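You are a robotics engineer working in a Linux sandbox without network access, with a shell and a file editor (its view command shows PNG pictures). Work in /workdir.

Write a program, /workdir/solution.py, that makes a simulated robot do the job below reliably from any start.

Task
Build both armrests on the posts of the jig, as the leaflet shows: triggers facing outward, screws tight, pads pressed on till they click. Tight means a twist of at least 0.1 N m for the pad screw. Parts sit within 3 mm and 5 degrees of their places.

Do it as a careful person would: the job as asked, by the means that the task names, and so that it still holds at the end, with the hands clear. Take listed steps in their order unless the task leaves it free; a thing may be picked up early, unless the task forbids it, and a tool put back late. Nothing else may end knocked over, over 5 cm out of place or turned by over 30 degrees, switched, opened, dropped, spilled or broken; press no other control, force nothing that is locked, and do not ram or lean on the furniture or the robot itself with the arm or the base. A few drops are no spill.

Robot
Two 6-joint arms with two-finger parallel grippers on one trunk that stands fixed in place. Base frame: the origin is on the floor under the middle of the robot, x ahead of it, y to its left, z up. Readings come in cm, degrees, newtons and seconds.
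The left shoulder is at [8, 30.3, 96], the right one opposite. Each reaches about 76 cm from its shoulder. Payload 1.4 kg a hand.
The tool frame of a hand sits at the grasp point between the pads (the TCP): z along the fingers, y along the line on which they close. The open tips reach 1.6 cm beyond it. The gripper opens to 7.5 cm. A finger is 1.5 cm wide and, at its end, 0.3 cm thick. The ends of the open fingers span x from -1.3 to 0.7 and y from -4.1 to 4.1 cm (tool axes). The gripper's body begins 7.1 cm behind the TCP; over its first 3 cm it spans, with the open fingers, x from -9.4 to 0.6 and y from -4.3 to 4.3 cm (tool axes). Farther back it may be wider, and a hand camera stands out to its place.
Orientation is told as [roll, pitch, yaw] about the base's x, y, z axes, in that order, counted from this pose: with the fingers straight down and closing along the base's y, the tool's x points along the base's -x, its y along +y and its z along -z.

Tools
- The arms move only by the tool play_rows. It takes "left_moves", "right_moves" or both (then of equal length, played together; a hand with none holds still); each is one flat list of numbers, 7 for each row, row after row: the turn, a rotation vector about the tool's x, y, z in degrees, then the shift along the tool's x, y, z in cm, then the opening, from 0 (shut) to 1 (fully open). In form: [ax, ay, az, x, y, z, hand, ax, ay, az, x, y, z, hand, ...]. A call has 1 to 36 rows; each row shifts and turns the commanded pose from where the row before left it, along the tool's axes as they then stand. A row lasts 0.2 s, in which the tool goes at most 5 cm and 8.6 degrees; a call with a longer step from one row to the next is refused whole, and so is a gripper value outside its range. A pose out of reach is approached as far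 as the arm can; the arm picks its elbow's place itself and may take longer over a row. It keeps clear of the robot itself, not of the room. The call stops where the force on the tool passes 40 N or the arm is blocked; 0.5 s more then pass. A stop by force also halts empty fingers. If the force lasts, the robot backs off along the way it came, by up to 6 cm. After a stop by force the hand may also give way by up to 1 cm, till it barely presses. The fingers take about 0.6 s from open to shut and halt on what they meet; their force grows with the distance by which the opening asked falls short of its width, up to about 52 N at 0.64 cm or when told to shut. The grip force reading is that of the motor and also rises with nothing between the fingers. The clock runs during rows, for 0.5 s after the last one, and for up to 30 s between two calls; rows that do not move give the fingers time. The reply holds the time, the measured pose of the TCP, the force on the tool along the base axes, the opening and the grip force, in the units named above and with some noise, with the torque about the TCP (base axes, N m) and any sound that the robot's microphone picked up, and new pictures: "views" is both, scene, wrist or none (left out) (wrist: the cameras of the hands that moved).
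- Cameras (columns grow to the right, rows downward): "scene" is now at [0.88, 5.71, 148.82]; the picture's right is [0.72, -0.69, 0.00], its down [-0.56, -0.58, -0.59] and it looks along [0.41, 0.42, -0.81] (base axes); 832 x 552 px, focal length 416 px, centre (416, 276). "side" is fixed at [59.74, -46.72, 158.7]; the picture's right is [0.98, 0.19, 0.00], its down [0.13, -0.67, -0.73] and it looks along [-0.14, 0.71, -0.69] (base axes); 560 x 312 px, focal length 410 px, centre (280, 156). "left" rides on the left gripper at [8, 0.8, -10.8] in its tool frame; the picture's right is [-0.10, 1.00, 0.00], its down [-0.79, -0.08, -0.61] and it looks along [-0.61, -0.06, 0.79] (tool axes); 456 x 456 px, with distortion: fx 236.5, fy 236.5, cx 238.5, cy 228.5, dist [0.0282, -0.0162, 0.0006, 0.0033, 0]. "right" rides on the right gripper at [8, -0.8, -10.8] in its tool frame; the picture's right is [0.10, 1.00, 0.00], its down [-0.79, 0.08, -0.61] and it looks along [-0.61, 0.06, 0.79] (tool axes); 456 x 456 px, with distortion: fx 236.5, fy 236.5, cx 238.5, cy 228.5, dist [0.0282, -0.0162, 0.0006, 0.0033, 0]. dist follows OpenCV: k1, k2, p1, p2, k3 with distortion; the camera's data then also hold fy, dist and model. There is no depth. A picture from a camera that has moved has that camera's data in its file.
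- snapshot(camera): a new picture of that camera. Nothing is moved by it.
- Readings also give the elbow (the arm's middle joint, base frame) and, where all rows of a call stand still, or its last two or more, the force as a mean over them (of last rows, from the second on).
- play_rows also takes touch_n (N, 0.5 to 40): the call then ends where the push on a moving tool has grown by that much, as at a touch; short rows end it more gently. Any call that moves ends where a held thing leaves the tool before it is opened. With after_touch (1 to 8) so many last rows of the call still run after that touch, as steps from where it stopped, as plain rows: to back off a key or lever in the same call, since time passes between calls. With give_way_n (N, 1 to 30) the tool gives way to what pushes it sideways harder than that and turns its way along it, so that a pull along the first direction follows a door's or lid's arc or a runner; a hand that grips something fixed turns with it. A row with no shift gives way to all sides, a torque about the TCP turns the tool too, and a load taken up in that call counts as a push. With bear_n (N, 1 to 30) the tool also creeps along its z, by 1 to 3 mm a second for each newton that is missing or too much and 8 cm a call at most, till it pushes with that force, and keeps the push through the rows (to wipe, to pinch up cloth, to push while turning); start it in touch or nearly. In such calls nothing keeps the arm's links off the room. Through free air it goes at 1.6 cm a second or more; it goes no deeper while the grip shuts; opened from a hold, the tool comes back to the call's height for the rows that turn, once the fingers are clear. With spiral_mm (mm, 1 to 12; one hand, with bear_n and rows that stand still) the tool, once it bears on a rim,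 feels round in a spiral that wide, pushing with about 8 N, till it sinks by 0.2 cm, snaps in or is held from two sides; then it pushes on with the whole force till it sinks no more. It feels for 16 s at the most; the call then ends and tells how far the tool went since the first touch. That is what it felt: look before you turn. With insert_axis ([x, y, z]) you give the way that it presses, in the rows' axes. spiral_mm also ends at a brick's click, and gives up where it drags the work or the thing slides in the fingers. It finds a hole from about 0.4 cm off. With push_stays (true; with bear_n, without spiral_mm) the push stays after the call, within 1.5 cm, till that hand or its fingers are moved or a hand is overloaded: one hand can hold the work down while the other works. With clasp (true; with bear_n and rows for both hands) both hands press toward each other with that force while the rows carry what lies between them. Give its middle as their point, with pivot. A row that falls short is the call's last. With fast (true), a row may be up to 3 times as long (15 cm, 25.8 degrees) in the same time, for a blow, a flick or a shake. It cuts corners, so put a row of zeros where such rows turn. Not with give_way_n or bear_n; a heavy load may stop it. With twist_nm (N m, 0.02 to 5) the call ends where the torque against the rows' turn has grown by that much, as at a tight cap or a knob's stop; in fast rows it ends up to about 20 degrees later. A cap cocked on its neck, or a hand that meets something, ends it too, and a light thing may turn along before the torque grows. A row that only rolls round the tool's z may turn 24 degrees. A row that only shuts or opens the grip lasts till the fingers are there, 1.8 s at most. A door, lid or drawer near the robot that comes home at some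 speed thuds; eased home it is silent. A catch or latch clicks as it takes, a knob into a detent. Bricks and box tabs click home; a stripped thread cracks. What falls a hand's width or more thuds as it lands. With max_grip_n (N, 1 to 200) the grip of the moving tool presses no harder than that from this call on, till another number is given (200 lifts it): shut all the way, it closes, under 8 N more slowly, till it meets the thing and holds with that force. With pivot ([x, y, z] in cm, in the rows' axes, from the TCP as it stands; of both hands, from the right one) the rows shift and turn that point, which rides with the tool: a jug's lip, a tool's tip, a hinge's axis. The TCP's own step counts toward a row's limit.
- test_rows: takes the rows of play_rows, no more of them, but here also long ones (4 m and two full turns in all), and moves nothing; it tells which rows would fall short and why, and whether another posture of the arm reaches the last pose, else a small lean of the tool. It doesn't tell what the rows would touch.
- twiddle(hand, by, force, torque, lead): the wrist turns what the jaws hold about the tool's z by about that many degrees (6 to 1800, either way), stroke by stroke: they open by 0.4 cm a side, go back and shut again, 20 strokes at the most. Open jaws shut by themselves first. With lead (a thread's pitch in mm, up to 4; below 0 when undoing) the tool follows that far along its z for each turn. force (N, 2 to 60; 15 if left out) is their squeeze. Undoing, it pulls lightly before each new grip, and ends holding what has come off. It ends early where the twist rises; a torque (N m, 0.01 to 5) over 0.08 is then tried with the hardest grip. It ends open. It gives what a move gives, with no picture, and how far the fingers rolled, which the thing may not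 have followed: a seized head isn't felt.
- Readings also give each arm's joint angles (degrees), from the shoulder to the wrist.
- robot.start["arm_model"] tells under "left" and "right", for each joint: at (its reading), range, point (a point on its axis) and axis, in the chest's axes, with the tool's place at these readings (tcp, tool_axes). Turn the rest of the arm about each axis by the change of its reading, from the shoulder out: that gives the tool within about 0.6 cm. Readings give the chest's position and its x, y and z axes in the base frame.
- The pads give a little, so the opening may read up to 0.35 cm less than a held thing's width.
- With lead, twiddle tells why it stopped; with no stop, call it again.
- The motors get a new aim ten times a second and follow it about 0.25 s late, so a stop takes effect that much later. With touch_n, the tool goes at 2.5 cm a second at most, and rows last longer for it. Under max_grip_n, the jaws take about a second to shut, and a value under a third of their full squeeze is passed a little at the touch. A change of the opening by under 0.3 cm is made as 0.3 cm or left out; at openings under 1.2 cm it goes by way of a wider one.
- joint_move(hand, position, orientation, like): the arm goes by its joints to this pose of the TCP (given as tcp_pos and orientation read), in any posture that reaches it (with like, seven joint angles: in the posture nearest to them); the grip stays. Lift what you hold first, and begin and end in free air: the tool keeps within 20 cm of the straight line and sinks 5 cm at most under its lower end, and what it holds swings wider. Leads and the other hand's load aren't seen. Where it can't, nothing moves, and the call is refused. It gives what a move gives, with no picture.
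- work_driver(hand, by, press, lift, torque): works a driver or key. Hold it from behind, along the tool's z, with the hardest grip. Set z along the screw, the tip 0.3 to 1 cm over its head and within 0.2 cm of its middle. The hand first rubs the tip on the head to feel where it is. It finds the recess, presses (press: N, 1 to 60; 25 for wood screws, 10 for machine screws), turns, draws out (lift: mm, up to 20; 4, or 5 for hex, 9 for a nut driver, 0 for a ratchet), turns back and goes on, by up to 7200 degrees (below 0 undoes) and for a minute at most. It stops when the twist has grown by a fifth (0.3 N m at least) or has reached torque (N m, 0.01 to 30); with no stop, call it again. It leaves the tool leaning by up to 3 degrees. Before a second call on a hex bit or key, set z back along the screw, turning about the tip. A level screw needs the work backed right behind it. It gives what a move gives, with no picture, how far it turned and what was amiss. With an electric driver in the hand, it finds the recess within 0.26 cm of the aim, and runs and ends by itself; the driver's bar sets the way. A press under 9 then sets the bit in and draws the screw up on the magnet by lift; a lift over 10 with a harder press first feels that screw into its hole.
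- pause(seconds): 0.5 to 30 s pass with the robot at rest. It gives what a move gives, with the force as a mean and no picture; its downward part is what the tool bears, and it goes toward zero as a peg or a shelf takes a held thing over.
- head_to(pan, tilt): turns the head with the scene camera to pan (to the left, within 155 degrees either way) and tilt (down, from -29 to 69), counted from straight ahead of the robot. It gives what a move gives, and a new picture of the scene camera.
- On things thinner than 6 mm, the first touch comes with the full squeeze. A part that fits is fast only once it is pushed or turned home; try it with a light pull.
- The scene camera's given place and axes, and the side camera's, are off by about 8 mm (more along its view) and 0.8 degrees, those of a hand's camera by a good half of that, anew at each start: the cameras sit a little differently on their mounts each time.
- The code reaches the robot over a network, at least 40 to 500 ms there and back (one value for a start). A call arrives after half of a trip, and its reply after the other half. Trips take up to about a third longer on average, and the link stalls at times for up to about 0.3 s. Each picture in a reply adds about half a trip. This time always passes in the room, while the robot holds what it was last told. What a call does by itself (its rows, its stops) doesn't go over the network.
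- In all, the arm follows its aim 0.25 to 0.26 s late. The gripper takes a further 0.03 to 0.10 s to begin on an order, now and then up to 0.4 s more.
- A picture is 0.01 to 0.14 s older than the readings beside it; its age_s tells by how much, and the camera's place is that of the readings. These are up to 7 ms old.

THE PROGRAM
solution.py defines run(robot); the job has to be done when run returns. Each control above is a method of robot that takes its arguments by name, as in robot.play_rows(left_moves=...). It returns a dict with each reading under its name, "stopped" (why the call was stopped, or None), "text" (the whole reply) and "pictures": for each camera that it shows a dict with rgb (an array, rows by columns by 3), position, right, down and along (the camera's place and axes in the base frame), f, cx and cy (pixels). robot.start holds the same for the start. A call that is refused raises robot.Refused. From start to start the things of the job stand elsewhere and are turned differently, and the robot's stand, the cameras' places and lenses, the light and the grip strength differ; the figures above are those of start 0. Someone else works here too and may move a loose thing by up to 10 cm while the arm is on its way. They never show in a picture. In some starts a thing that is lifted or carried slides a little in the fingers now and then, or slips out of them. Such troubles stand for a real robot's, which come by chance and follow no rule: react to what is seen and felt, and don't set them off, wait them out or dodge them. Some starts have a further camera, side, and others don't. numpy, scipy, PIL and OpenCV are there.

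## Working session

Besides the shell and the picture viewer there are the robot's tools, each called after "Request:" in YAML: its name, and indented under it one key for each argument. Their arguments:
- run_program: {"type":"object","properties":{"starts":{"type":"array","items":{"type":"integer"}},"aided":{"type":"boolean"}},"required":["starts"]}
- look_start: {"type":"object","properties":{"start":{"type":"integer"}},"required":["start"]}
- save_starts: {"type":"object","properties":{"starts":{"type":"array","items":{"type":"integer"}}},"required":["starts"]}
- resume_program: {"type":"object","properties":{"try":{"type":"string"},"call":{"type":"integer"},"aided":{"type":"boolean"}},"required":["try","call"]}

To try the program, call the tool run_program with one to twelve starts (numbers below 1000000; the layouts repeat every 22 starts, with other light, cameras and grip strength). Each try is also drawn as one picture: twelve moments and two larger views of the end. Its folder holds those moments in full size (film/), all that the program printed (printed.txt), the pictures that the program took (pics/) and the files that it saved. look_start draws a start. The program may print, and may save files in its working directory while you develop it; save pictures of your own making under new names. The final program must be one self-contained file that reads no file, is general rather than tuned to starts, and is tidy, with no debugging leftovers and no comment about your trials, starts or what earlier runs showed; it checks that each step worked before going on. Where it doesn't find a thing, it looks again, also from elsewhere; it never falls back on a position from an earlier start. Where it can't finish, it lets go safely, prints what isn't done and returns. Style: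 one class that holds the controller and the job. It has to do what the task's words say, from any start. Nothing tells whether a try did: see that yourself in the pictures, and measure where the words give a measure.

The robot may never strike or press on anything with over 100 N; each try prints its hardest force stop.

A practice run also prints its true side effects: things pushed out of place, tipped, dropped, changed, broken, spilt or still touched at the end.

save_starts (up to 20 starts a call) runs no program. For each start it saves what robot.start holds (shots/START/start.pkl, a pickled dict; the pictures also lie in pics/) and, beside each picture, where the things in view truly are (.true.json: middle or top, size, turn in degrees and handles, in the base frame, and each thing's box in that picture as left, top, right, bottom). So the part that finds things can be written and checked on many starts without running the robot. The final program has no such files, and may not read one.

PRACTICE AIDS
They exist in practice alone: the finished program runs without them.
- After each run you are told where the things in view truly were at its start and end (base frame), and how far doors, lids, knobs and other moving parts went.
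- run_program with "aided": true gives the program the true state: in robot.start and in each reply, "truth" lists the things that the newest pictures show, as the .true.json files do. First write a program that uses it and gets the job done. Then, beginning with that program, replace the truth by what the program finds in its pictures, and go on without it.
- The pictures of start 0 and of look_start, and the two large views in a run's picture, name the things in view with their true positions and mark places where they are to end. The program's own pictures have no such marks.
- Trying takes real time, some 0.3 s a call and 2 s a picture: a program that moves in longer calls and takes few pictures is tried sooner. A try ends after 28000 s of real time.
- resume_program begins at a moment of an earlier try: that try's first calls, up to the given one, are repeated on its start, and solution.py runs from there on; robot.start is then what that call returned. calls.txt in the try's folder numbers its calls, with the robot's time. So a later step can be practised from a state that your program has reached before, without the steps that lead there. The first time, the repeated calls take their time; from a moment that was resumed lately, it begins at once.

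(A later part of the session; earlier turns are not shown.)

```bash
cd /workdir; cat lay.py t4.py x16.py | head -90; (nohup python3 sim.py 0 1 2 3 4 5 6 7 8 9 10 > sim_a.txt 2>&1 &); (nohup python3 sim.py 11 12 13 14 15 16 17 18 19 20 21 > sim_b.txt 2>&1 &)
```

```text
from dv import *
import json
JIGS={s:(56,-3,0) for s in range(22)};JIGS.update({0:(48.6,37.3,45),18:(48.6,37.3,45),3:(56,27,0),4:(61,2,0),6:(56,7,0),7:(56,-8,0),9:(61,-8,0),12:(61,-13,0),13:(56,7,0),14:(55.6,2,0),16:(56,7,0),20:(56,-8,0),21:(56,17,0)})
def truth(s):
    T={}
    for f in glob.glob(f'/workdir/shots/{s}/pics/*.true.json'):
        d=json.load(open(f));L=d if isinstance(d,list) else [v for v in d.values() if isinstance(v,list)][0]
        for t in L: T[t['name'],tuple(t['centre'])]=t
    return list(T.values())
def scene(s):
    class R: start=pickle.load(open(f'/workdir/shots/{s}/start.pkl','rb'))
    D=Dev(R);T=truth(s)
    D.jig=body('jig',flat(*JIGS[s]));h=D.jig.pose@shift(14.25,-15.8)
    D.holder=body('holder',h);D.driver=body('driver',h@DRIVER_STOWED)
    D.things=[D.jig,zone(D.jig.pose,*SURROUNDINGS),D.holder,D.driver]
    for a in D.arms.values(): a.read=PARKED.copy()
    D.truth=T
    return D
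def assembled(D,kinds=('column','trigger','spring','plate')):
    D.posts=[Record(side=s,parts={}) for s in (1,-1)]
    for k in kinds:
        for p in D.posts:
            s=D.seats(k,p)[0];t=body(k,s.host.pose@s.offset);p.parts[k]=t;D.things.append(t)
from off2 import *
import re
from multiprocessing import Pool
def one(run):
    N=open(run+'/notes.txt').read().split('\n');out=[];L=None
    for k,l in enumerate(N):
        if ' MOVE screw' in l and ' True ' in l:
            g=[x for x in N[k:k+40] if ' gripped' in x or 'TROUBLE' in x]
            if not g or 'gripped' not in g[0]: continue
            if L is None: L=pickle.load(open(run+'/log.pkl','rb'))
            n=int(g[0].split()[0]);h='left' if ' left ' in l else 'right';w=float(g[0].split()[-2])
            d=L[n][2];p=np.array(d[h+'_tcp_pos']);r,pi,y=d[h+'_orientation'];T=rot(Z,y)@rot(Y,pi)@rot(X,r)@FINGERS_DOWN
            def near(rng):
                for j in rng:
                    S=[t for t in L[j][2].get('truth') or [] if t['name']=='pad screw' and norm(np.array(t['centre'][:2])-p[:2])<5]
                    if S and L[j][2].get('pictures'): return min(S,key=lambda t:norm(np.array(t['centre'][:2])-p[:2]))
            t=near(range(n-1,0,-1))
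            if t: out.append('%s@%d tw%d tilt%d st%d w%.2f'%(run[5:].replace('_start','_'),n,abs((np.degrees(np.arctan2(T[1,1],T[0,1]))-t['yaw'])%180-90),np.degrees(np.arccos(-T[2,2])),t['tilt'],w))
    return out
if __name__=='__main__':
    runs=[r for r in sorted(glob.glob('runs/0[56]*')) if int(r[5:8])>=54]
    print('\n'.join(sorted(sum(Pool(2).map(one,runs),[]),key=lambda s:int(s.split()[1][2:]))))
from devb import *
class X(Dev):
    def tr(s,seat):
        T=s.call('snapshot',camera='left')['truth']+s.call('snapshot',camera='right')['truth'];h=seat.host.pose[:3,3]
        C=min([t for t in T if t['name']=='arm column' and t['centre'][2]>81],key=lambda t:norm(np.array(t['centre'][:2])-h[:2]));f=lambda t:apply(rot(Z,-C['yaw']),np.array(t['centre'])-C['centre'])
        S=[t for t in T if t['name']=='pad screw' and norm(f(t)[:2]-[0,seat.name])<2 and t['centre'][2]>85];P=[t for t in T if t['name']=='pad plate' and norm(f(t)[:2])<2]
        return '%s t%d plate %s %d'%(fmt(f(S[0])-[0,seat.name,4]),S[0]['tilt'],fmt(f(P[0])[:2]),(P[0]['yaw']-C['yaw']+90)%180-90) if S and P else '?'
    def enter(s,arm,seat,release=None):
        part=seat.part;s.approach(arm,seat)
        r=unit((inv(seat.host.pose)@s.tool(arm))[:2,2]);l=np.array([-r[1],r[0]]);s.note('X radial',r)
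        for rad,lat,depth,R in json.load(open('/workdir/x16.json')):
            aside=rad*r+lat*l
            s.hover(arm,seat,part.mouth,aside,0.7+part.entry-part.mouth,0.12+part.entry-part.mouth,2)
            height=s.miss(arm,seat)[2];s.probe(arm,s.tip(arm),height-part.mouth+0.33,height-part.entry-0.1)
            a=s.miss(arm,seat);t0=s.tr(seat)
            k=np.arange(25);rr=R*np.minimum(k/16,(24-k)/4).clip(0,1)
            spots=np.c_[aside[0]+rr*np.cos(k*np.pi/4),aside[1]+rr*np.sin(k*np.pi/4),np.full(25,a[2]-.1)]
            s.scrub(arm,s.tip(arm),apply(seat.host.pose,spots+apply(seat.offset,[0,0,-1.4])),depth)
            s.note('X',rad,lat,depth,R,'probed',a,t0,'| scrubbed',s.miss(arm,seat),s.tr(seat))
            s.hoist(arm,s.tip(arm),part.entry+0.45-s.miss(arm,seat)[2])
        raise Halt
def run(robot):
    D=X(robot,json.load(open('/workdir/resume.json')))
    try: D.build()
    except Halt: pass
    except Exception: D.note('FAILED',traceback.format_exc()[-700:])
    finally: D.save()
```

View /workdir/start0/pics/000_side.png

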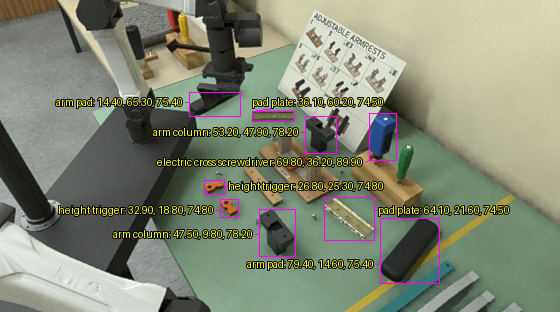

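```bash
cd /workdir; grep -h "^[0-9]* pad \[" runs/06[0-4]_*/notes.txt | cut -d' ' -f3- | tr '\n' ' '; echo; sed -n '/^7[89][0-9] MOVE pad/,/^8[0-9][0-9] TROUBLE/p' runs/064_start43/notes.txt | grep -v "  settle" | cut -c1-200 | head -30; python3 mo.py 6 250 064_43:805 064_43:806 064_43:807 064_43:808 064_43:809 064_43:810 064_43:811 064_43:812 064_43:813 064_43:814 064_43:815 064_43:816
```

```text
[0.09 0.12] [0.11 0.22] [0.12 0.27] [0.07 0.14] [0.14 0.25] [0.17 0.16] [0.07 0.22] [0.17 0.18] [0.17 0.20] [0.15 0.23] [0.09 0.07] [0.11 0.21] [0.25 0.23] [0.12 1.17] [0.25 0.19] [0.26 0.26] [0.16 0.25] [0.32 0.24] [0.31 0.24] [0.20 0.18] [0.13 0.13] [0.11 0.21] [0.24 0.31] [0.10 0.22] [1.21 0.45] 
780 MOVE pad [65 -18] right 3.77 (-1, 'pad') False [12 51 95 -14 88 -0.68] [48 57 52 35 123 36]
781 pre-grasp [1.00] [-0.01 0.10 0.01] [0.08 -0.01 0.07 -0.10 -0.17 0.12]
788 gripped [-0.01 -0.03 -0.05 -0.24 -0.53 0.17] 5.27 29.70
793 measured [118 0.96 103 0.68 28 0.82 0.00 0.00] [-0.01 -0.00 0.02 -0.05 0.09 0.20] [0.19 0.14 0.09 -0.25 0.19 -0.09] [0.07 -0.22 0.13 -0.10 0.08 -0.11] [0.04 -0.00 -0.01 0.44 0.10 0.02]
804 measured [120 0.90 61 0.93 25 0.84 0.00 0.00] [0.04 0.01 -0.10 1.18 -1.22 -0.26] [-0.16 -0.20 0.03 0.08 -0.13 0.21] [0.03 0.00 -0.00 -0.07 -0.10 0.06] [0.01 0.02 -0.02 -0.36 0.08 -0.40]
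804 pad [1.21 0.45]
804 down [-1.12 0.02 0.35]
808 inspected [132 0.08 115 0.57] [-0.30 0.14 0.52 -0.42 -2.03 -0.55]
808 INSERTED pad 0.31 [0.35 0.57]
811 inspected [129 0.16 127 0.77] [-0.22 0.09 0.66 0.50 -1.94 -0.22]
811 INSERTED pad 0.46 [0.23 0.72]
814 inspected [132 0.27 127 0.74] [-0.06 0.09 0.80 0.04 -2.73 0.44]
814 INSERTED pad 0.50 [0.10 0.81]
816 pre-grasp [0.17] [-0.04 -0.09 -0.02] [-0.17 0.01 -0.14 0.01 -0.32 -0.02]
816 TROUBLE the pad is no longer where it was
```

View /workdir/v/b.png

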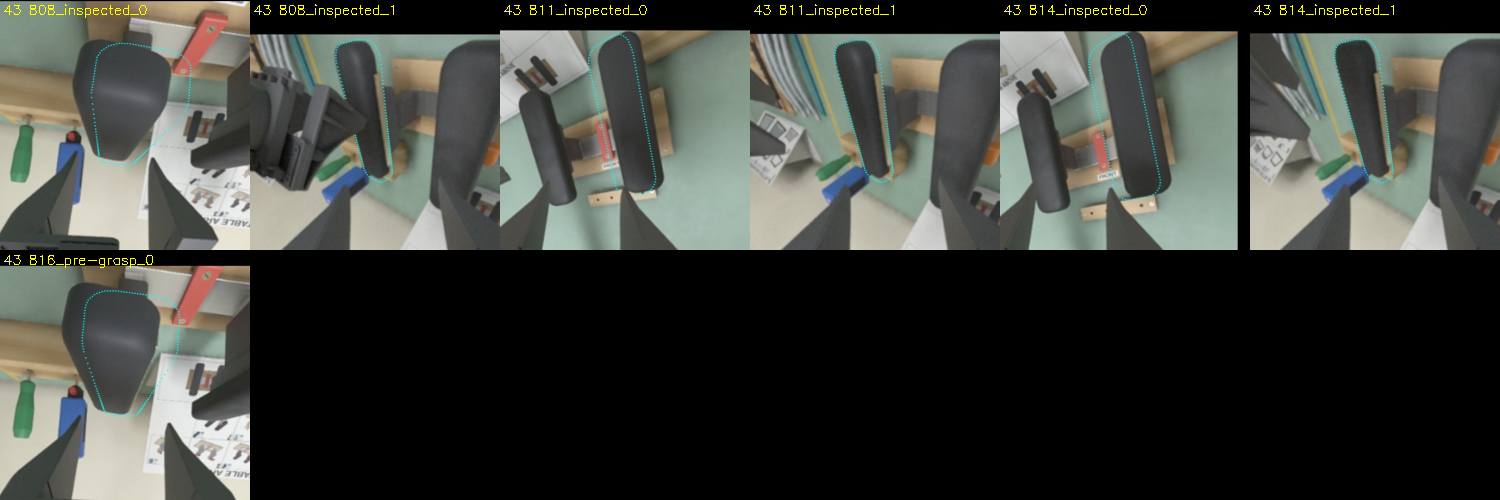

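```bash
cd /workdir; cp -r src src_v6; cat > e1.py <<'E'
from ed import *
# A
sub('d_look.py',"""        self.travel(arm, goal, hold=3, views='wrist')
        return self.views(arm)[0]""","""        self.travel(arm, goal, hold=3, views='wrist')
        if abs(arm.last_move.goal - self.joints(arm))[:3].max() > 1.2:
            # A late arm may still have been on its way when the picture was taken.
            self.call('pause', seconds=1)
        return self.views(arm)[0]""")
sub('d_look.py',"self.reply['pictures'].get(arm.name)","self.reply.get('pictures', {}).get(arm.name)")
# B
sub('c_motion.py',"""        for _ in range(tries):
            q = self.joints(arm)
            miss = error(q)
            self.note('  settle', miss * tolerances, q)
            if abs(miss).max() < 1:
                return True
""","""        distances = [np.inf, np.inf]
        for _ in range(tries):
            q = self.joints(arm)
            miss = error(q)
            self.note('  settle', miss * tolerances, q)
            if abs(miss).max() < 1:
                return True
            distances.append(norm((miss * tolerances)[:3]))
            if distances[-1] > max(1.1, 0.75 * distances[-3]):
                raise Trouble('the %s hand is held up' % arm.name)
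""")
sub('f_job.py',"options.append((share if seen > 5 else 0.5, world(part), view.hand.step))","options.append((share if seen > 5 else least, world(part), view.hand.step))")
sub('f_job.py',"""        options = []
        for pose in [thing.pose]""","""        options, least = [], 0.5 if kind in SHINY else 0.65
        for pose in [thing.pose]""")
sub('f_job.py',"        if share < 0.5:\n            self.forget(thing)","        if share < least:\n            self.forget(thing)")
# D
sub('c_motion.py',"""    def obstacles(self, ignore=()):
        frames, halves = [], []""","""    def obstacles(self, ignore=(), sweep=0):
        \"\"\"The boxes round all things. Drawn out downward by sweep, they also bar a way from so far above.\"\"\"
        frames, halves = [], []""")
sub('c_motion.py',"""frames.append(inv(thing.pose @ shift(*box.mean(1))))
                    halves.append((box[:, 1] - box[:, 0]) / 2)""","""frames.append(inv(shift(z=-sweep / 2) @ thing.pose @ shift(*box.mean(1))))
                    halves.append((box[:, 1] - box[:, 0] + sweep * abs(thing.pose[2, :3])) / 2)""")
sub('c_motion.py',"partner=True, spare=0):","partner=True, spare=0, sweep=0):")
sub('c_motion.py',"self.obstacles([arm.held, *ignore]))","self.obstacles([arm.held, *ignore], sweep))")
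sub('e_plan.py',"""        costs = np.full(room.shape, np.inf)
""","""        costs = np.full(room.shape, np.inf)
        gaps = partial(self.clearance, arm, ignore=[thing], table=False, load=False, partner=False, sweep=rise)
""")
sub('e_plan.py',"gap = self.clearance(arm, low[at], opening, [thing], table=False, load=False, partner=False)","gap = gaps(low[at], opening)")
sub('e_plan.py',"bare[tight] = self.clearance(arm, low[at][tight], opening, [thing], table=False, load=False, partner=False, spare=0.6)","bare[tight] = gaps(low[at][tight], opening, spare=0.6)")
# E
sub('f_job.py',"if self.misfit(arm.held, seat)[1] < 0.55:","if (self.misfit(arm.held, seat) < [0.5, 0.55]).all():")
between('f_job.py',"    def seated(self, arm, thing, seat):","    def misfit(",'''    def seated(self, arm, thing, seat):
        """Whether a part is seen to rest in its seat; in doubt, the hand's camera looks again from elsewhere."""
        part, let_go = seat.part, thing.pose
        for look in range(3):
            if look:
                options, rays = self.viewpoints(arm, top_of(thing), part.distance - 4, part.distance + 6)
                if len(options):
                    self.travel(arm, options[np.argmax(unit(rays)[:, 2] + self.random.uniform(0, 0.4, len(options)))], hold=3)
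            views, results = self.views(arm, self.other(arm)), []
            for guess, roam in ((seat.host.pose @ shift(z=part.stand) @ seat.offset, 0), (let_go, 0), (let_go, 2)):
                results.append(self.inspect(thing, views, guess, roam))
                share, thing.pose = max(results, key=first)
                beside, over = self.misfit(thing, seat)
                self.note('INSERTED', thing.kind, share, self.misfit(thing, seat))
                if share > (0.45 if thing.kind in SHINY else 0.6) and beside < part.play and over < part.stand + 0.4:
                    return True
        return False

''')
between('f_job.py',"    def inspect(self, thing, arm):","    def seats(",'''    def inspect(self, thing, views, guess, roam):
        """How much of a part's outline is seen where it has come to rest on the jig, and its pose. It is sought near a guess."""
        part = loosened(thing.kind, guess, [0.3, 0.3, 0.5, 4, 4, 4], guess @ shift(*PARTS[thing.kind].middle))
        fixed = [t for t in self.things if not t.loose and t.kind in ('jig', 'column', 'trigger', 'plate') and t is not thing]
        others = [part] + [t for t in self.things if t is not thing]
        if roam:
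            search([(view, part) for view in views], others, [part.parent], roam, 24)
        results = fit([(view, item) for item in [part] + fixed for view in views], others, (5, 4, 3, 2, 2), 3)[:2]
        self.note('inspected', results, part.parent.step, pictures=[(view, [part]) for view in views])
        return overall(results), world(part)

''')
sub('b3_vision.py',"def accept(item):",'''def overall(results):
    """Of the outline points of several sightings together, the share that lies on edges."""
    return results[:, 0] @ results[:, 1] / max(results[:, 0].sum(), 1)


def accept(item):''')
# C
between('f_job.py',"    def measure(self, arm, host):","    def miss(self",'''    def measure(self, arm):
        """Find from both hands' cameras how the held part sits in the fingers, and where the hands are against the jig."""
        views = self.views(arm, self.other(arm))
        hand, shiny = views[0].hand, arm.held.kind in SHINY
        grip, doubt, pivot = arm.grip, GRIP_DOUBT, shift(*FINGERTIPS)
        if shiny:
            # Coils and threads are hard to make out, so each look starts afresh from how they were at the pick.
            grip = arm.first_grip
            doubt, pivot = AXIAL_GRIP_DOUBT, pivot @ rot(Y, np.degrees(np.arctan2(grip[0, 2], grip[2, 2])))
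        fixed = [thing for thing in self.things if not thing.loose and thing.kind in ('jig', 'column', 'trigger', 'plate', 'holder')]
        fingers = [part for part in views[1].robot_parts if part.kind == 'finger' and part.parent is hand]

        def sight(swing, wide):
            held = loosened(arm.held.kind, pivot @ rot(Y, swing) @ inv(pivot) @ grip, np.multiply(doubt, [wide, 1, wide, 1, wide, 1]), pivot, hand)
            bodies = [thing if thing is self.jig else loosened(thing.kind, thing.usual, SEAT_DOUBT, thing.usual @ shift(*PARTS[thing.kind].middle))
                      for thing in fixed]
            others = bodies + [held] + [thing for thing in self.things if thing not in fixed + [arm.held]]
            for view in views:
                view.hand.step = np.zeros(6)
            fit([(views[1], item) for item in bodies], others, (4, 3), 4)
            carried = [(view, held) for view in views] + [(views[1], finger) for finger in fingers]
            search(carried + [(views[0], item) for item in bodies], others, [hand, held.parent], reach=16 if wide == 1 else 28)
            results = fit(carried + [(view, item) for view in views for item in bodies], others, (3, 3, 2, 2))
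            self.note('measured', results[:4], held.parent.step, hand.step, views[1].hand.step, np.array([overall(results[4 + k::len(bodies)]) for k in range(len(bodies))]),
                      pictures=[(view, bodies + [held] + fingers) for view in views])
            return overall(results[:2]), world(held), list(map(world, bodies)), [view.hand.step for view in views]

        outcomes = [sight(0, 1)]
        for swing in (0, -10, 10, -20, 20):
            if not shiny and max(outcomes, key=first)[0] < 0.7:
                outcomes.append(sight(swing, 3))
        share, pose, poses, steps = max(outcomes, key=first)
        if not shiny and share < 0.5:
            raise Trouble('the %s cannot be made out in the fingers' % arm.held.kind)
        for thing, found in zip(fixed, poses):
            thing.pose = found
        for view, step in zip(views, steps):
            view.hand.step = step
            self.trust(view.arm, view.hand)
        arm.grip, arm.held.pose = inv(world(hand)) @ pose, pose

''')
s=open('src/f_job.py').read().replace('self.measure(arm, seat.host)','self.measure(arm)');open('src/f_job.py','w').write(s)
sub('b1_shapes.py',"0.3 * np.sin(angle)\n","0.3 * np.sin(angle) + 1.5 * (thing.kind == 'screw' and np.sin(angle) > 0.75)\n")
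E
python3 e1.py; cat > t6.py <<'E'
from off2 import *
def test(run,state,i,host=None):
    D,L=loadrun(run,state)
    st=L[i][3];h=[k for k in st if st[k]['held']][0];arm=D.arms[h]
    D.note=lambda *a,**k: print(*map(fmt,a))
    restore(D,L,i-2,[i-1,i]);t=min(D.loose(st[h]['held']),key=lambda t:t.tries);arm.held=t;arm.grip=arm.first_grip=L[i-2][3][h]['grip']
    t0=time.time();D.measure(arm);print(time.time()-t0)
test('064_start28','0095' if glob.glob('runs/064_start28/state_0095*') else '009',111)
test('064_start43','007',92)
E
ls runs/064_start28/state_0* runs/064_start43/state_0* | grep "_00" | tr '\n' ' '; python3 t6.py; cat sim_a.txt sim_b.txt | cut -c1-300
```

```text
runs/064_start28/state_0025.pkl runs/064_start28/state_0035.pkl runs/064_start28/state_0042.pkl runs/064_start28/state_0050.pkl runs/064_start28/state_0083.pkl runs/064_start28/state_0098.pkl runs/064_start43/state_0026.pkl runs/064_start43/state_0035.pkl runs/064_start43/state_0073.pkl runs/064_start43/state_0075.pkl measured [165 0.49 174 0.41 11 1.00 56 0.71] [0.30 0.08 0.44 -0.84 -4.92 -0.72] [0.03 -0.01 0.09 0.08 0.07 0.12] [0.10 0.10 0.11 0.04 -0.12 0.30] [0.83 0.93 0.87]
measured [159 0.40 172 0.41 10 1.00 56 0.75] [0.05 0.07 0.15 -1.20 -17 -0.64] [0.03 -0.01 0.09 0.08 0.07 0.12] [0.10 0.10 0.11 0.04 -0.11 0.31] [0.82 0.90 0.85]
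measured [158 0.40 171 0.38 10 1.00 56 0.80] [0.00 0.07 0.21 -1.13 -8.12 -0.69] [0.03 -0.01 0.08 0.10 0.08 0.12] [0.09 0.09 0.11 0.02 -0.10 0.31] [0.82 0.90 0.84]
measured [190 0.79 183 0.48 15 1.00 56 0.70] [0.99 -0.01 0.97 0.65 7.58 0.23] [0.04 -0.02 0.10 0.05 0.06 0.12] [0.11 0.12 0.11 0.09 -0.14 0.30] [0.93 0.96 0.88]
measured [159 0.38 164 0.41 8.00 1.00 56 0.75] [0.21 0.06 -0.17 -1.14 3.54 -1.12] [0.03 -0.01 0.09 0.08 0.07 0.11] [0.10 0.10 0.11 0.04 -0.12 0.31] [0.82 0.91 0.88]
measured [157 0.57 184 0.66 9.00 1.00 46 0.76] [0.50 -0.04 1.12 -2.28 7.52 -0.97] [0.03 -0.02 0.10 0.06 0.07 0.11] [0.10 0.11 0.11 0.06 -0.13 0.30] [0.93 0.92 0.87]
7.343056917190552
measured [171 0.62 195 0.55 13 1.00 57 0.56] [-0.65 0.01 0.27 3.85 1.33 3.68] [0.09 0.04 0.11 0.01 0.10 0.31] [0.18 0.03 0.10 0.03 -0.13 0.37] [0.88 0.97]
measured [159 0.88 174 0.95 16 1.00 57 0.58] [-0.95 0.03 0.72 -0.40 -0.13 -0.69] [0.08 0.05 0.11 0.04 0.13 0.30] [0.18 0.02 0.10 0.02 -0.13 0.38] [0.88 0.97]
2.0673775672912598
0 G scL>5.8 coL~5.4 coL=0.3 coL=0.2 trL=2.3 trL=2.6 spL=2.1 spL=1.4 plL=1.8 plL~6.3 plL=1.8 scL=3.1 scL>6.2 scL>6.5 scL=3.1 scL=3.3 scR>6.4 scL=3.2 paL=0.5 !!no grasp brings the pad to its place [79 15] !!no grasp brings the pad to its place [79 15] !!no grasp brings the pad to its place [79 15] (pa
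11 G spR>4.0 G scL>4.9 coL>3.7 coR=2.5 coR=0.5 trL=2.9 trR>6.2 trR=2.9 spL=2.2 spR=1.8 plL=2.4 plR=1.9 scL=4.0 scL=4.4 scR=3.1 (sc) paL=1.4 paR=0.9 [35s]
```

```bash
cd /workdir; python3 mo.py 6 290 064_28:111 064_28:118 064_28:124
```

```text
(no output)
```

View /workdir/v/b.png

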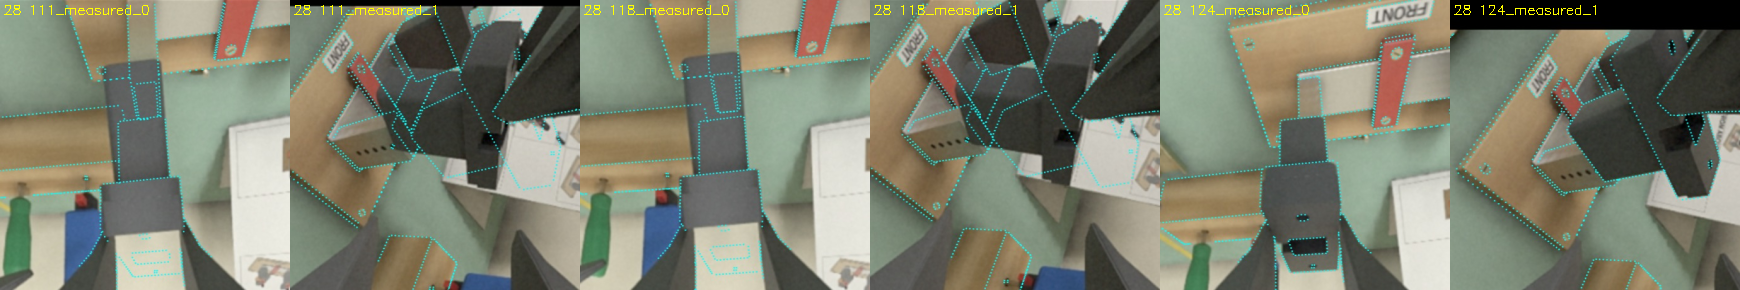

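```bash
cd /workdir; sleep 420; cat sim_a.txt sim_b.txt | sed 's/no grasp brings the//g; s/ to its place//g' | cut -c1-330
```

```text
0 G scL>5.8 coL~5.4 coL=0.3 coL=0.2 trL=2.3 trL=2.6 spL=2.1 spL=1.4 plL=1.8 plL~6.3 plL=1.8 scL=3.1 scL>6.2 scL>6.5 scL=3.1 scL=3.3 scR>6.4 scL=3.2 paL=0.5 !! pad [79 15] !! pad [79 15] !! pad [79 15] (pa) [55s]
1 coL>5.3 coR=3.9 coR=0.6 trL>6.1 trR=2.8 trL=3.1 spR=1.9 spL=2.5 plL=2.4 plR=1.9 scR~7.6 scR=3.2 scL=3.3 scL=4.7 scL=3.5 paL=1.4 paR=0.9 [43s]
2 G scR>4.4 coL=1.1 coR=0.5 trR=2.7 trR>6.2 trL=2.9 spL=2.9 spR=1.9 plL=2.3 plR=2.1 scL>6.2 scR=4.0 scR>6.2 scL=3.1 scR=3.1 scL=3.2 paL=1.5 paR=0.9 [51s]
3 G trL~5.6 coL=0.4 coL=1.4 trL=2.3 trL=2.1 spL=1.4 spL=1.5 plL=1.8 plL=1.7 scL>6.1 scL>7.0 scL=3.4 scL~7.9 scL=3.0 scL=3.1 scL=3.0 paL=2.0 paL=0.7 [42s]
4 coL=1.3 coR~6.8 coR=1.3 trL=3.2 trL>6.8 trR=3.6 spL=2.3 spR=2.8 plL=2.7 plR=2.8 scR=3.8 scL>6.2 scR=4.6 scR=6.2 (sc) paL=1.6 paR=1.8 [36s]
5 G scR~5.8 coL>4.3 coR=1.8 coR=0.5 trR=2.9 trL=3.0 spL=3.3 spR=1.8 plL=2.3 plR=1.9 scL>6.2 scR>6.3 scR>6.8 scL=3.0 scL=3.1 scL=4.6 scL=3.5 paL=1.5 paR=1.0 [60s]
6 G scL~7.0 coL=0.6 coR>4.6 coL=1.5 trL=2.4 trL=6.2 spL=2.5 spL=2.6 plL=1.7 plR=2.6 scL=5.1 scR=3.6 scL>6.2 scR=3.2 scL=3.0 paL=0.8 paR=1.6 [42s]
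7 coR=2.0 coR>4.5 coL=1.4 trR=2.5 trR>6.6 trL=3.5 spL=2.3 spR=2.3 plL=2.7 plR=1.7 scL>6.2 scL>6.2 scR=3.1 scR=3.1 (sc) (sc) paL>4.0 paR=0.6 paR=1.6 [43s]
8 coL>4.1 coR=0.7 coR>4.1 coL=1.0 trR=2.7 trR>6.2 trL=3.0 spR=2.4 spL=2.2 plL=2.3 plR=1.9 scL>6.1 scL>6.2 scL=4.8 scR=3.5 scR=3.1 scR=3.3 paL=1.5 paR=0.9 [50s]
9 coR~7.8 coR=1.0 coL=3.5 trR=3.1 trL=4.5 spL=3.0 (sp) plR=3.9 plR=3.4 scL>6.4 scL>6.3 scR=3.2 scR=3.1 (sc) (sc) paL=2.7 paR=1.2 [27s]
10 G scR>5.6 coR=1.9 coR~7.6 coL=1.0 trR=3.5 trR>6.2 trL=3.0 spR=1.8 spR=2.8 plL=2.3 plR=2.0 scL~14.6 scL=3.5 scL=3.5 scR=3.1 scL=3.5 paL=1.5 paR=0.9 [40s]
11 G spR>4.0 G scL>4.9 coL>3.7 coR=2.5 coR=0.5 trL=2.9 trR>6.2 trR=2.9 spL=2.2 spR=1.8 plL=2.4 plR=1.9 scL=4.0 scL=4.4 scR=3.1 (sc) paL=1.4 paR=0.9 [35s]
12 G spR>4.8 coL>3.8 coR=0.7 coL>4.6 coR=1.3 trR=2.9 trR>6.9 trR=3.6 spR=2.1 (sp) plR=3.4 plR=2.7 scL>6.2 scL=5.3 scR=3.1 (sc) (sc) paL>4.2 paR=1.1 paR=1.8 [45s]
13 G scL>4.3 coL=0.6 coR>4.6 coL=1.4 trL=3.9 trL=2.6 spL=1.8 spL=2.3 plL=1.7 plR=2.6 scR=3.6 scR=3.2 (sc) (sc) paL=0.8 paR=1.6 [22s]
14 G scL~6.0 coL=1.9 coR=3.7 trR=3.2 trL=4.1 spL=1.8 spR=1.9 plL=1.9 plR=2.1 scL=3.2 scL=4.8 scR=3.2 (sc) paL=1.3 paR=1.1 [24s]
15 G scL~5.9 coL>3.9 coR=1.7 coR=0.5 trR=2.7 trL=3.2 spL=2.2 spR=2.0 plL=2.3 plR=1.9 scR~7.3 scR>6.3 scL=3.1 scL=3.1 scL=4.5 (sc) paL=1.5 paR=0.9 [42s]
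16 coL=1.4 coL~11.8 coL=0.6 trR=3.5 trR>5.6 trL=2.4 spL=1.8 spR=2.3 plL=1.7 plR=2.6 scR=3.5 scR~7.7 scR=3.4 scL>6.4 scL=3.1 scL=3.1 paL=0.6 paR=1.6 [43s]
17 coL=0.9 coR~6.0 coR=0.4 trR=2.7 trR>6.2 trL=3.0 spR=1.8 (sp) plL=2.4 plR=1.9 scL=4.3 scR=3.2 scL>6.4 scR=3.1 (sc) paL=2.4 paR=0.9 [30s]
18 coL=0.3 coL~5.6 coL=0.5 trL>6.3 trL=2.4 trL>5.9 trL=2.6 spL=1.5 spL=1.4 plL=1.7 plL~7.3 plL=1.8 scL~7.1 scL>6.5 scL=3.0 scL=3.2 (sc) (sc) paL=0.5 paR>4.8 paL=0.6 [37s]
19 coL>3.9 coL~6.3 coR=0.5 coR>4.1 coL=0.9 trL=3.1 trR=2.9 spR=2.8 spR=1.8 plL=2.3 plR=1.9 scL=3.4 scR~7.0 scR>6.2 scL>6.2 scR=3.1 scL=3.1 scR=3.2 paL~10.3 paR=0.9 paL=1.5 [71s]
20 coL=1.3 coR=0.5 trL>5.8 trR=3.5 trR=2.5 spR=1.8 spL=2.3 plR=1.8 plR=2.6 scR>6.4 scR>6.4 scR=4.3 scR>6.5 scR=3.2 scR=3.4 scR=3.2 paL=3.8 paR=0.6 [53s]
21 G scL~6.0 G scL~7.2 coL=0.7 coR>4.5 coL=0.2 trL=2.7 trR>5.5 trL=2.2 spL=1.4 spL=1.8 plL=1.6 plL=1.9 scL=3.2 scR=4.6 scL=3.3 scL=3.4 paL=0.5 paR>4.2 paL=0.9 [37s]
```

```bash
cd /workdir; ls -d runs/*_start4 runs/*_start26 runs/*_start0 runs/*_start22; cat > t6.py <<'E'
from off2 import *
for r in sorted(glob.glob('runs/0[56]*_start4')+glob.glob('runs/0[56]*_start26'))[-1:]:
    L=pickle.load(open(r+'/log.pkl','rb'));S={}
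    for l in L[:80]:
        for t in l[2].get('truth') or []:
            if t['name'] in KIND: S.setdefault((KIND[t['name']],tuple(t['centre'])),(t['yaw'],t.get('tilt')))
    print(r,*sorted(S.items()),sep='\n')
from lay import *
print([(t['centre'],t['yaw']) for t in truth(0) if t['name']=='arm pad'])
D=scene(0);arm=D.arms['left'];rng=np.random.default_rng(0)
for z in (0.1,1.5,2.7):
  best=[]
  for roll in (0,30,50,70,90,110):
    for tilt in range(40,84,4):
      for r in np.arange(80,60,-0.5):
        T=rot(Z,-15)@rot(Y,-tilt)@FINGERS_DOWN@rot(Z,roll)
        ok=False
        for yaw in (-15,0,15):
            P=rot(Z,yaw)@T;tip=apply(P,FINGER_ENDS);P=shift(*(np.array([6+r*np.cos(np.radians(-30)),30+r*np.sin(np.radians(-30)),74+z+0.3])-tip))@rot(Z,0)@P
            q=inverse(arm,P)
            if joint_room(q)>-4:
                hand,links=D.body(arm,q,0);s=np.vstack([hand[2*len(FINGER):],links])
                if (s[:,2]-s[:,3]).min()>73.6 and (hand[:,2]-hand[:,3]).min()>73.6: ok=True;break
        if ok: best.append((r,roll,tilt,yaw));break
  print(z,[max(b for b in best if b[1]==roll) for roll in (0,30,50,70,90,110)])
E
python3 t6.py | sed 's/np.float64//g'
```

```text
runs/014_start0
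runs/015_start4
runs/054_start4
runs/056_start22
runs/056_start26
runs/057_start22
runs/058_start22
runs/059_start22
runs/060_start26
runs/060_start26
(('column', (58.0, 27.5, 81.7)), (154.0, 1))
(('column', (58.1, 27.5, 78.2)), (154.0, 0))
(('column', (58.2, 27.5, 78.2)), (154.0, 0))
(('column', (60.4, 9.0, 87.8)), (90.0, 0))
(('column', (60.5, 9.0, 89.3)), (90.0, 1))
(('column', (60.6, 9.0, 88.0)), (90.0, 0))
(('column', (60.7, 9.0, 88.1)), (90.0, 0))
(('column', (60.7, 9.0, 88.2)), (90.0, 0))
(('column', (60.7, 9.0, 88.5)), (90.0, 0))
(('column', (60.8, 8.9, 88.4)), (90.0, 1))
(('column', (62.6, -35.0, 78.2)), (179.0, 0))
(('driver', (75.0, -13.7, 89.9)), (-90.0, 0))
(('pad', (42.5, 46.0, 75.4)), (128.0, 0))
(('pad', (47.2, -35.6, 75.4)), (-102.0, 0))
(('plate', (35.7, 20.1, 74.5)), (-159.0, 0))
(('plate', (57.0, -25.0, 74.5)), (-92.0, 0))
(('screw', (43.5, 20.3, 74.4)), (167.0, 78))
(('screw', (46.7, -9.3, 74.4)), (114.0, 78))
(('screw', (47.9, -20.2, 74.4)), (-49.0, 78))
(('screw', (68.0, 8.5, 74.4)), (56.0, 78))
(('spring', (37.1, -11.1, 74.9)), (28.0, 0))
(('spring', (48.6, 27.9, 74.9)), (7.0, 0))
(('trigger', (36.6, 5.4, 74.8)), (42.0, 0))
(('trigger', (46.5, 14.4, 74.8)), (38.0, 0))
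[([14.4, 65.3, 75.4], 147.0), ([79.4, 14.6, 75.4], 148.0)]
0.1 [((69.0), 0, 48, -15), ((71.0), 30, 52, -15), ((72.5), 50, 56, -15), ((74.5), 70, 64, -15), ((74.5), 90, 60, -15), ((73.0), 110, 48, -15)]
1.5 [((70.5), 0, 52, -15), ((72.0), 30, 56, -15), ((74.5), 50, 64, -15), ((76.0), 70, 72, -15), ((75.5), 90, 68, -15), ((74.5), 110, 56, -15)]
2.7 [((73.0), 0, 60, -15), ((73.5), 30, 60, -15), ((75.5), 50, 68, -15), ((76.5), 70, 76, -15), ((76.5), 90, 76, -15), ((76.0), 110, 64, -15)]
```

```bash
cd /workdir; cat > t7.py <<'E'
from sim import *
D=setup(4)
sc=body('screw',flat(68,8.5,56)@RESTS['screw'][0][0]);sc.loose=sc.sure=True;D.things.append(sc)
print(apply(inv(D.jig.pose),sc.pose[:3,3]))
arm=D.arms['left'];rng=np.random.default_rng(0);n=200000
H,T,R=rng.uniform(-120,40,n),rng.uniform(20,85,n),rng.uniform(-180,180,n)
P=rot(Z,H)@rot(Y,-T)@FINGERS_DOWN@rot(Z,R)
tipc=np.array([[x,y,1.55] for x in(0.65,-0.45) for y in(-.3,.3)])
for name,pt in (('on top',[68,8.5,74.85]),('beyond',[68.2,6.9,74.15]),('beyond2',[68.5,7.2,74.15])):
    c=apply(P,tipc);low=c[:,:,2].min(1);mid=c.mean(1)
    Q=shift(pt[0]-mid[:,0],pt[1]-mid[:,1],pt[2]-low)@P
    q=inverse(arm,Q);ok=np.nonzero(joint_room(q)>-3)[0]
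    g=np.concatenate([D.clearance(arm,q[ok[k:k+300]],0,[sc],table=False,load=False,partner=False,spare=0.4) for k in range(0,len(ok),300)])
    print(name,len(ok))
    for k in np.argsort(-g)[:6]: i=ok[k];print('  gap %.2f head %d tilt %d roll %d'%(g[k],H[i],T[i],R[i]),q[i].round())
E
python3 t7.py
```

```text
[7.22 6.83 0.48]
on top 60216
  gap 0.33 head -80 tilt 60 roll 48 [   8.   88.   24.   40.   34. -105.]
  gap 0.32 head -46 tilt 34 roll -123 [10. 87. 22. 42. 71. 93.]
  gap 0.31 head -45 tilt 34 roll -123 [10. 83. 30. 37. 71. 94.]
  gap 0.31 head -45 tilt 35 roll -123 [10. 83. 31. 36. 70. 93.]
  gap 0.31 head -47 tilt 36 roll -125 [10. 83. 30. 36. 69. 94.]
  gap 0.30 head -43 tilt 34 roll -122 [10. 81. 34. 34. 72. 95.]
beyond 56122
  gap 0.01 head -51 tilt 40 roll -124 [10. 89. 22. 36. 65. 91.]
  gap -0.00 head -48 tilt 38 roll -120 [11. 88. 24. 35. 67. 90.]
  gap -0.02 head -47 tilt 39 roll -118 [11. 86. 27. 33. 68. 89.]
  gap -0.02 head -52 tilt 43 roll -122 [10. 87. 30. 29. 62. 89.]
  gap -0.02 head -47 tilt 39 roll -117 [11. 87. 27. 33. 67. 87.]
  gap -0.02 head -49 tilt 40 roll -118 [10. 88. 25. 33. 66. 87.]
beyond2 55120
  gap 0.16 head -43 tilt 37 roll -117 [11. 85. 29. 33. 71. 91.]
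  gap 0.16 head -44 tilt 39 roll -120 [11. 82. 36. 28. 70. 93.]
  gap 0.15 head -47 tilt 39 roll -118 [10. 89. 21. 36. 68. 88.]
  gap 0.14 head -44 tilt 38 roll -117 [11. 85. 30. 32. 70. 90.]
  gap 0.14 head -45 tilt 39 roll -121 [11. 83. 35. 27. 68. 93.]
  gap 0.13 head -44 tilt 36 roll -121 [11. 87. 25. 37. 71. 94.]
```

```bash
cd /workdir; cat > e1.py <<'E'
from ed import *
sub('f_job.py',"for swing in (0, -10, 10, -20, 20):","for swing in (0, -12, 12, -24, 24, -36, 36):")
between('f_job.py',"    def set_aside(self, arm):","    def tip_out(",'''    def set_aside(self, arm):
        """Put what the hand holds back on the table: level if it can be, or else with the hand turned as it was at the pick."""
        stages, spheres = self.staging_poses(arm.held), box_beads(BOXES[arm.held.kind])
        slid = to_step(arm.grip @ inv(arm.first_grip)) * [1, 0, 1, 0, 1, 0]
        arm.grip = from_step(slid * (arm.held.kind not in SHINY)) @ arm.first_grip
        if not np.isfinite(self.put_costs(arm, arm.held, stages, [grasp(inv(arm.grip), arm.width)], 3.2).min()):
            now, then = (place_beads(stages[0] @ inv(arm.first_grip) @ grip, spheres)[:, 2].min() for grip in (arm.grip, arm.first_grip))
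            stages, arm.grip = shift(z=max(then - now, 0)) @ stages, arm.first_grip
        self.put_down(arm, stages[self.best_pose(arm, shift(z=0.3) @ stages, 3.2)])

''')
E
python3 e1.py; cat > x17.py <<'E'
from devb import *
def which(robot):
    return min(range(22),key=lambda s:norm(np.array(pickle.load(open(f'/workdir/shots/{s}/start.pkl','rb'))['left_joint angles']+pickle.load(open(f'/workdir/shots/{s}/start.pkl','rb'))['right_joint angles'])-(list(robot.start['left_joint angles'])+list(robot.start['right_joint angles']))))
def true_screw(D,p,r=25):
    T=[t for c in('left','right') for t in D.call('snapshot',camera=c)['truth'] if t['name']=='pad screw']
    return T
def twisted(D,F,low):
    PARTS['screw'].squeeze=F;rng=np.random.default_rng(1)
    D.set_up();D.take_inventory()
    while time.time()-D.t0<2300:
        try:
            D.free_hands()
            S=[t for t in D.loose('screw') if t.sure and t.pose[2,2]>0 and t.tries<90]
            if not S: D.survey();D.locate('screw',1);continue
            view,t=D.look_at(min(S,key=lambda t:norm(t.pose[:2,3]-[36,0])))
            if t is None: continue
            tw=rng.choice([62,72,80,90,100,108,118])*rng.choice([1,-1]);rest=RESTS['screw'][0][0]
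            G=[]
            for tilt in (rng.choice([-15,5,20,35]),):
              for w in (tw,tw+180):
                g=grasp(inv(rest)@pinch(0.25,0,0.06,0,tilt),0.95,twists=(0,));tool=t.pose@g.pose;tips=apply(tool,FINGERTIPS)
                g.approach=inv(t.pose)@shift(*tips)@rot(Z,w)@shift(*-tips)@tool;g.opening=2.7;G.append(g)
            c=D.pick_costs(t,G)
            if not np.isfinite(c.min()): t.tries+=12;continue
            a,k=np.unravel_index(c.argmin(),c.shape);arm=list(D.arms.values())[a];g=G[k]
            g.approach=inv(t.pose)@shift(z=low-0.06)@t.pose@g.approach;p0=t.pose[:3,3].copy()
            T0=min([x for x in D.seen_truth.values() if x['name']=='pad screw'],key=lambda x:norm(np.array(x['centre'][:2])-p0[:2]))['centre']
            before=[x['centre'] for x in D.seen_truth.values() if x['name']=='pad screw']
            try:
                D.pick(arm,t,g);w=arm.width
                st=D.staging_poses(t);D.put_down(arm,st[D.best_pose(arm,shift(z=0.2)@st,3.2)]);D.note('XOK',abs(tw),tilt,w)
            except Trouble as e:
                T=[x for x in D.call('snapshot',camera='scene')['truth']+D.call('snapshot',camera=arm.name)['truth'] if x['name']=='pad screw' and x['centre'] not in before]
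                D.note('XFAIL',abs(tw),tilt,e,T0,[(round(norm(np.array(x['centre'])-T0),1)) for x in T])
        except Trouble as e: D.note('XT',e)
def trunk(D):
    D.set_up();rng=np.random.default_rng(0);out=[]
    for name in ('right','left'):
        arm=D.arms[name];D.park(D.other(arm));D.travel(arm,shift(38,12*arm.side,92)@FINGERS_DOWN)
        for opening in (7.5,2):
          D.jaws(arm,opening)
          for n in range(70):
            while True:
                y=rng.uniform(-15,45)*arm.side;P=pinch(30,y,74.3,rng.uniform(-180,180),rng.uniform(-35,48))
                poses=shift(x=-0.5*np.arange(34))@P;q=inverse(arm.nominal,poses)
                gap=box_gap(place_beads(poses,BULK),*TRUNK)
                k=np.argmax(gap<-3) or 33
                if gap[0]>0.5 and gap[k]<0 and joint_room(q[:k+1]).min()>0: break
            path=np.concatenate([[forward(arm.nominal,arm.aim)],[shift(z=8)@P],poses[:k+1]]);st=to_step(inv(path[:-1])@path[1:])
            r=D.robot.test_rows(**{name+'_moves':[float(v) for s in st for v in(*s[3:],*s[:3],opening/7.5)]})
            out.append((name,opening,poses[:k+1],gap[:k+1],r['text']))
    pickle.dump(out,open('trunk.pkl','wb'))
def run(robot):
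    D=Dev(robot);s=which(robot);D.note('START',s,os.getcwd())
    try:
        if s==2: trunk(D)
        else: twisted(D,*{8:(4,0.06),20:(4,-0.12),1:(30,-0.12),10:(10,0.06),19:(30,0.06),17:(10,0.5)}[s])
    except Halt: pass
    except Exception: D.note('FAILED',traceback.format_exc()[-700:])
    finally: D.save()
E
cat > solution.py <<'E'
import sys;sys.path.insert(0,'/workdir')
from x17 import run
E
python3 -c "
from x17 import *
for s in (2,8,20,1,10,19,17):
    class R: start=pickle.load(open(f'/workdir/shots/{s}/start.pkl','rb'))
    print(which(R),end=' ')
"
```

```text
2 8 20 1 10 19 17 
```

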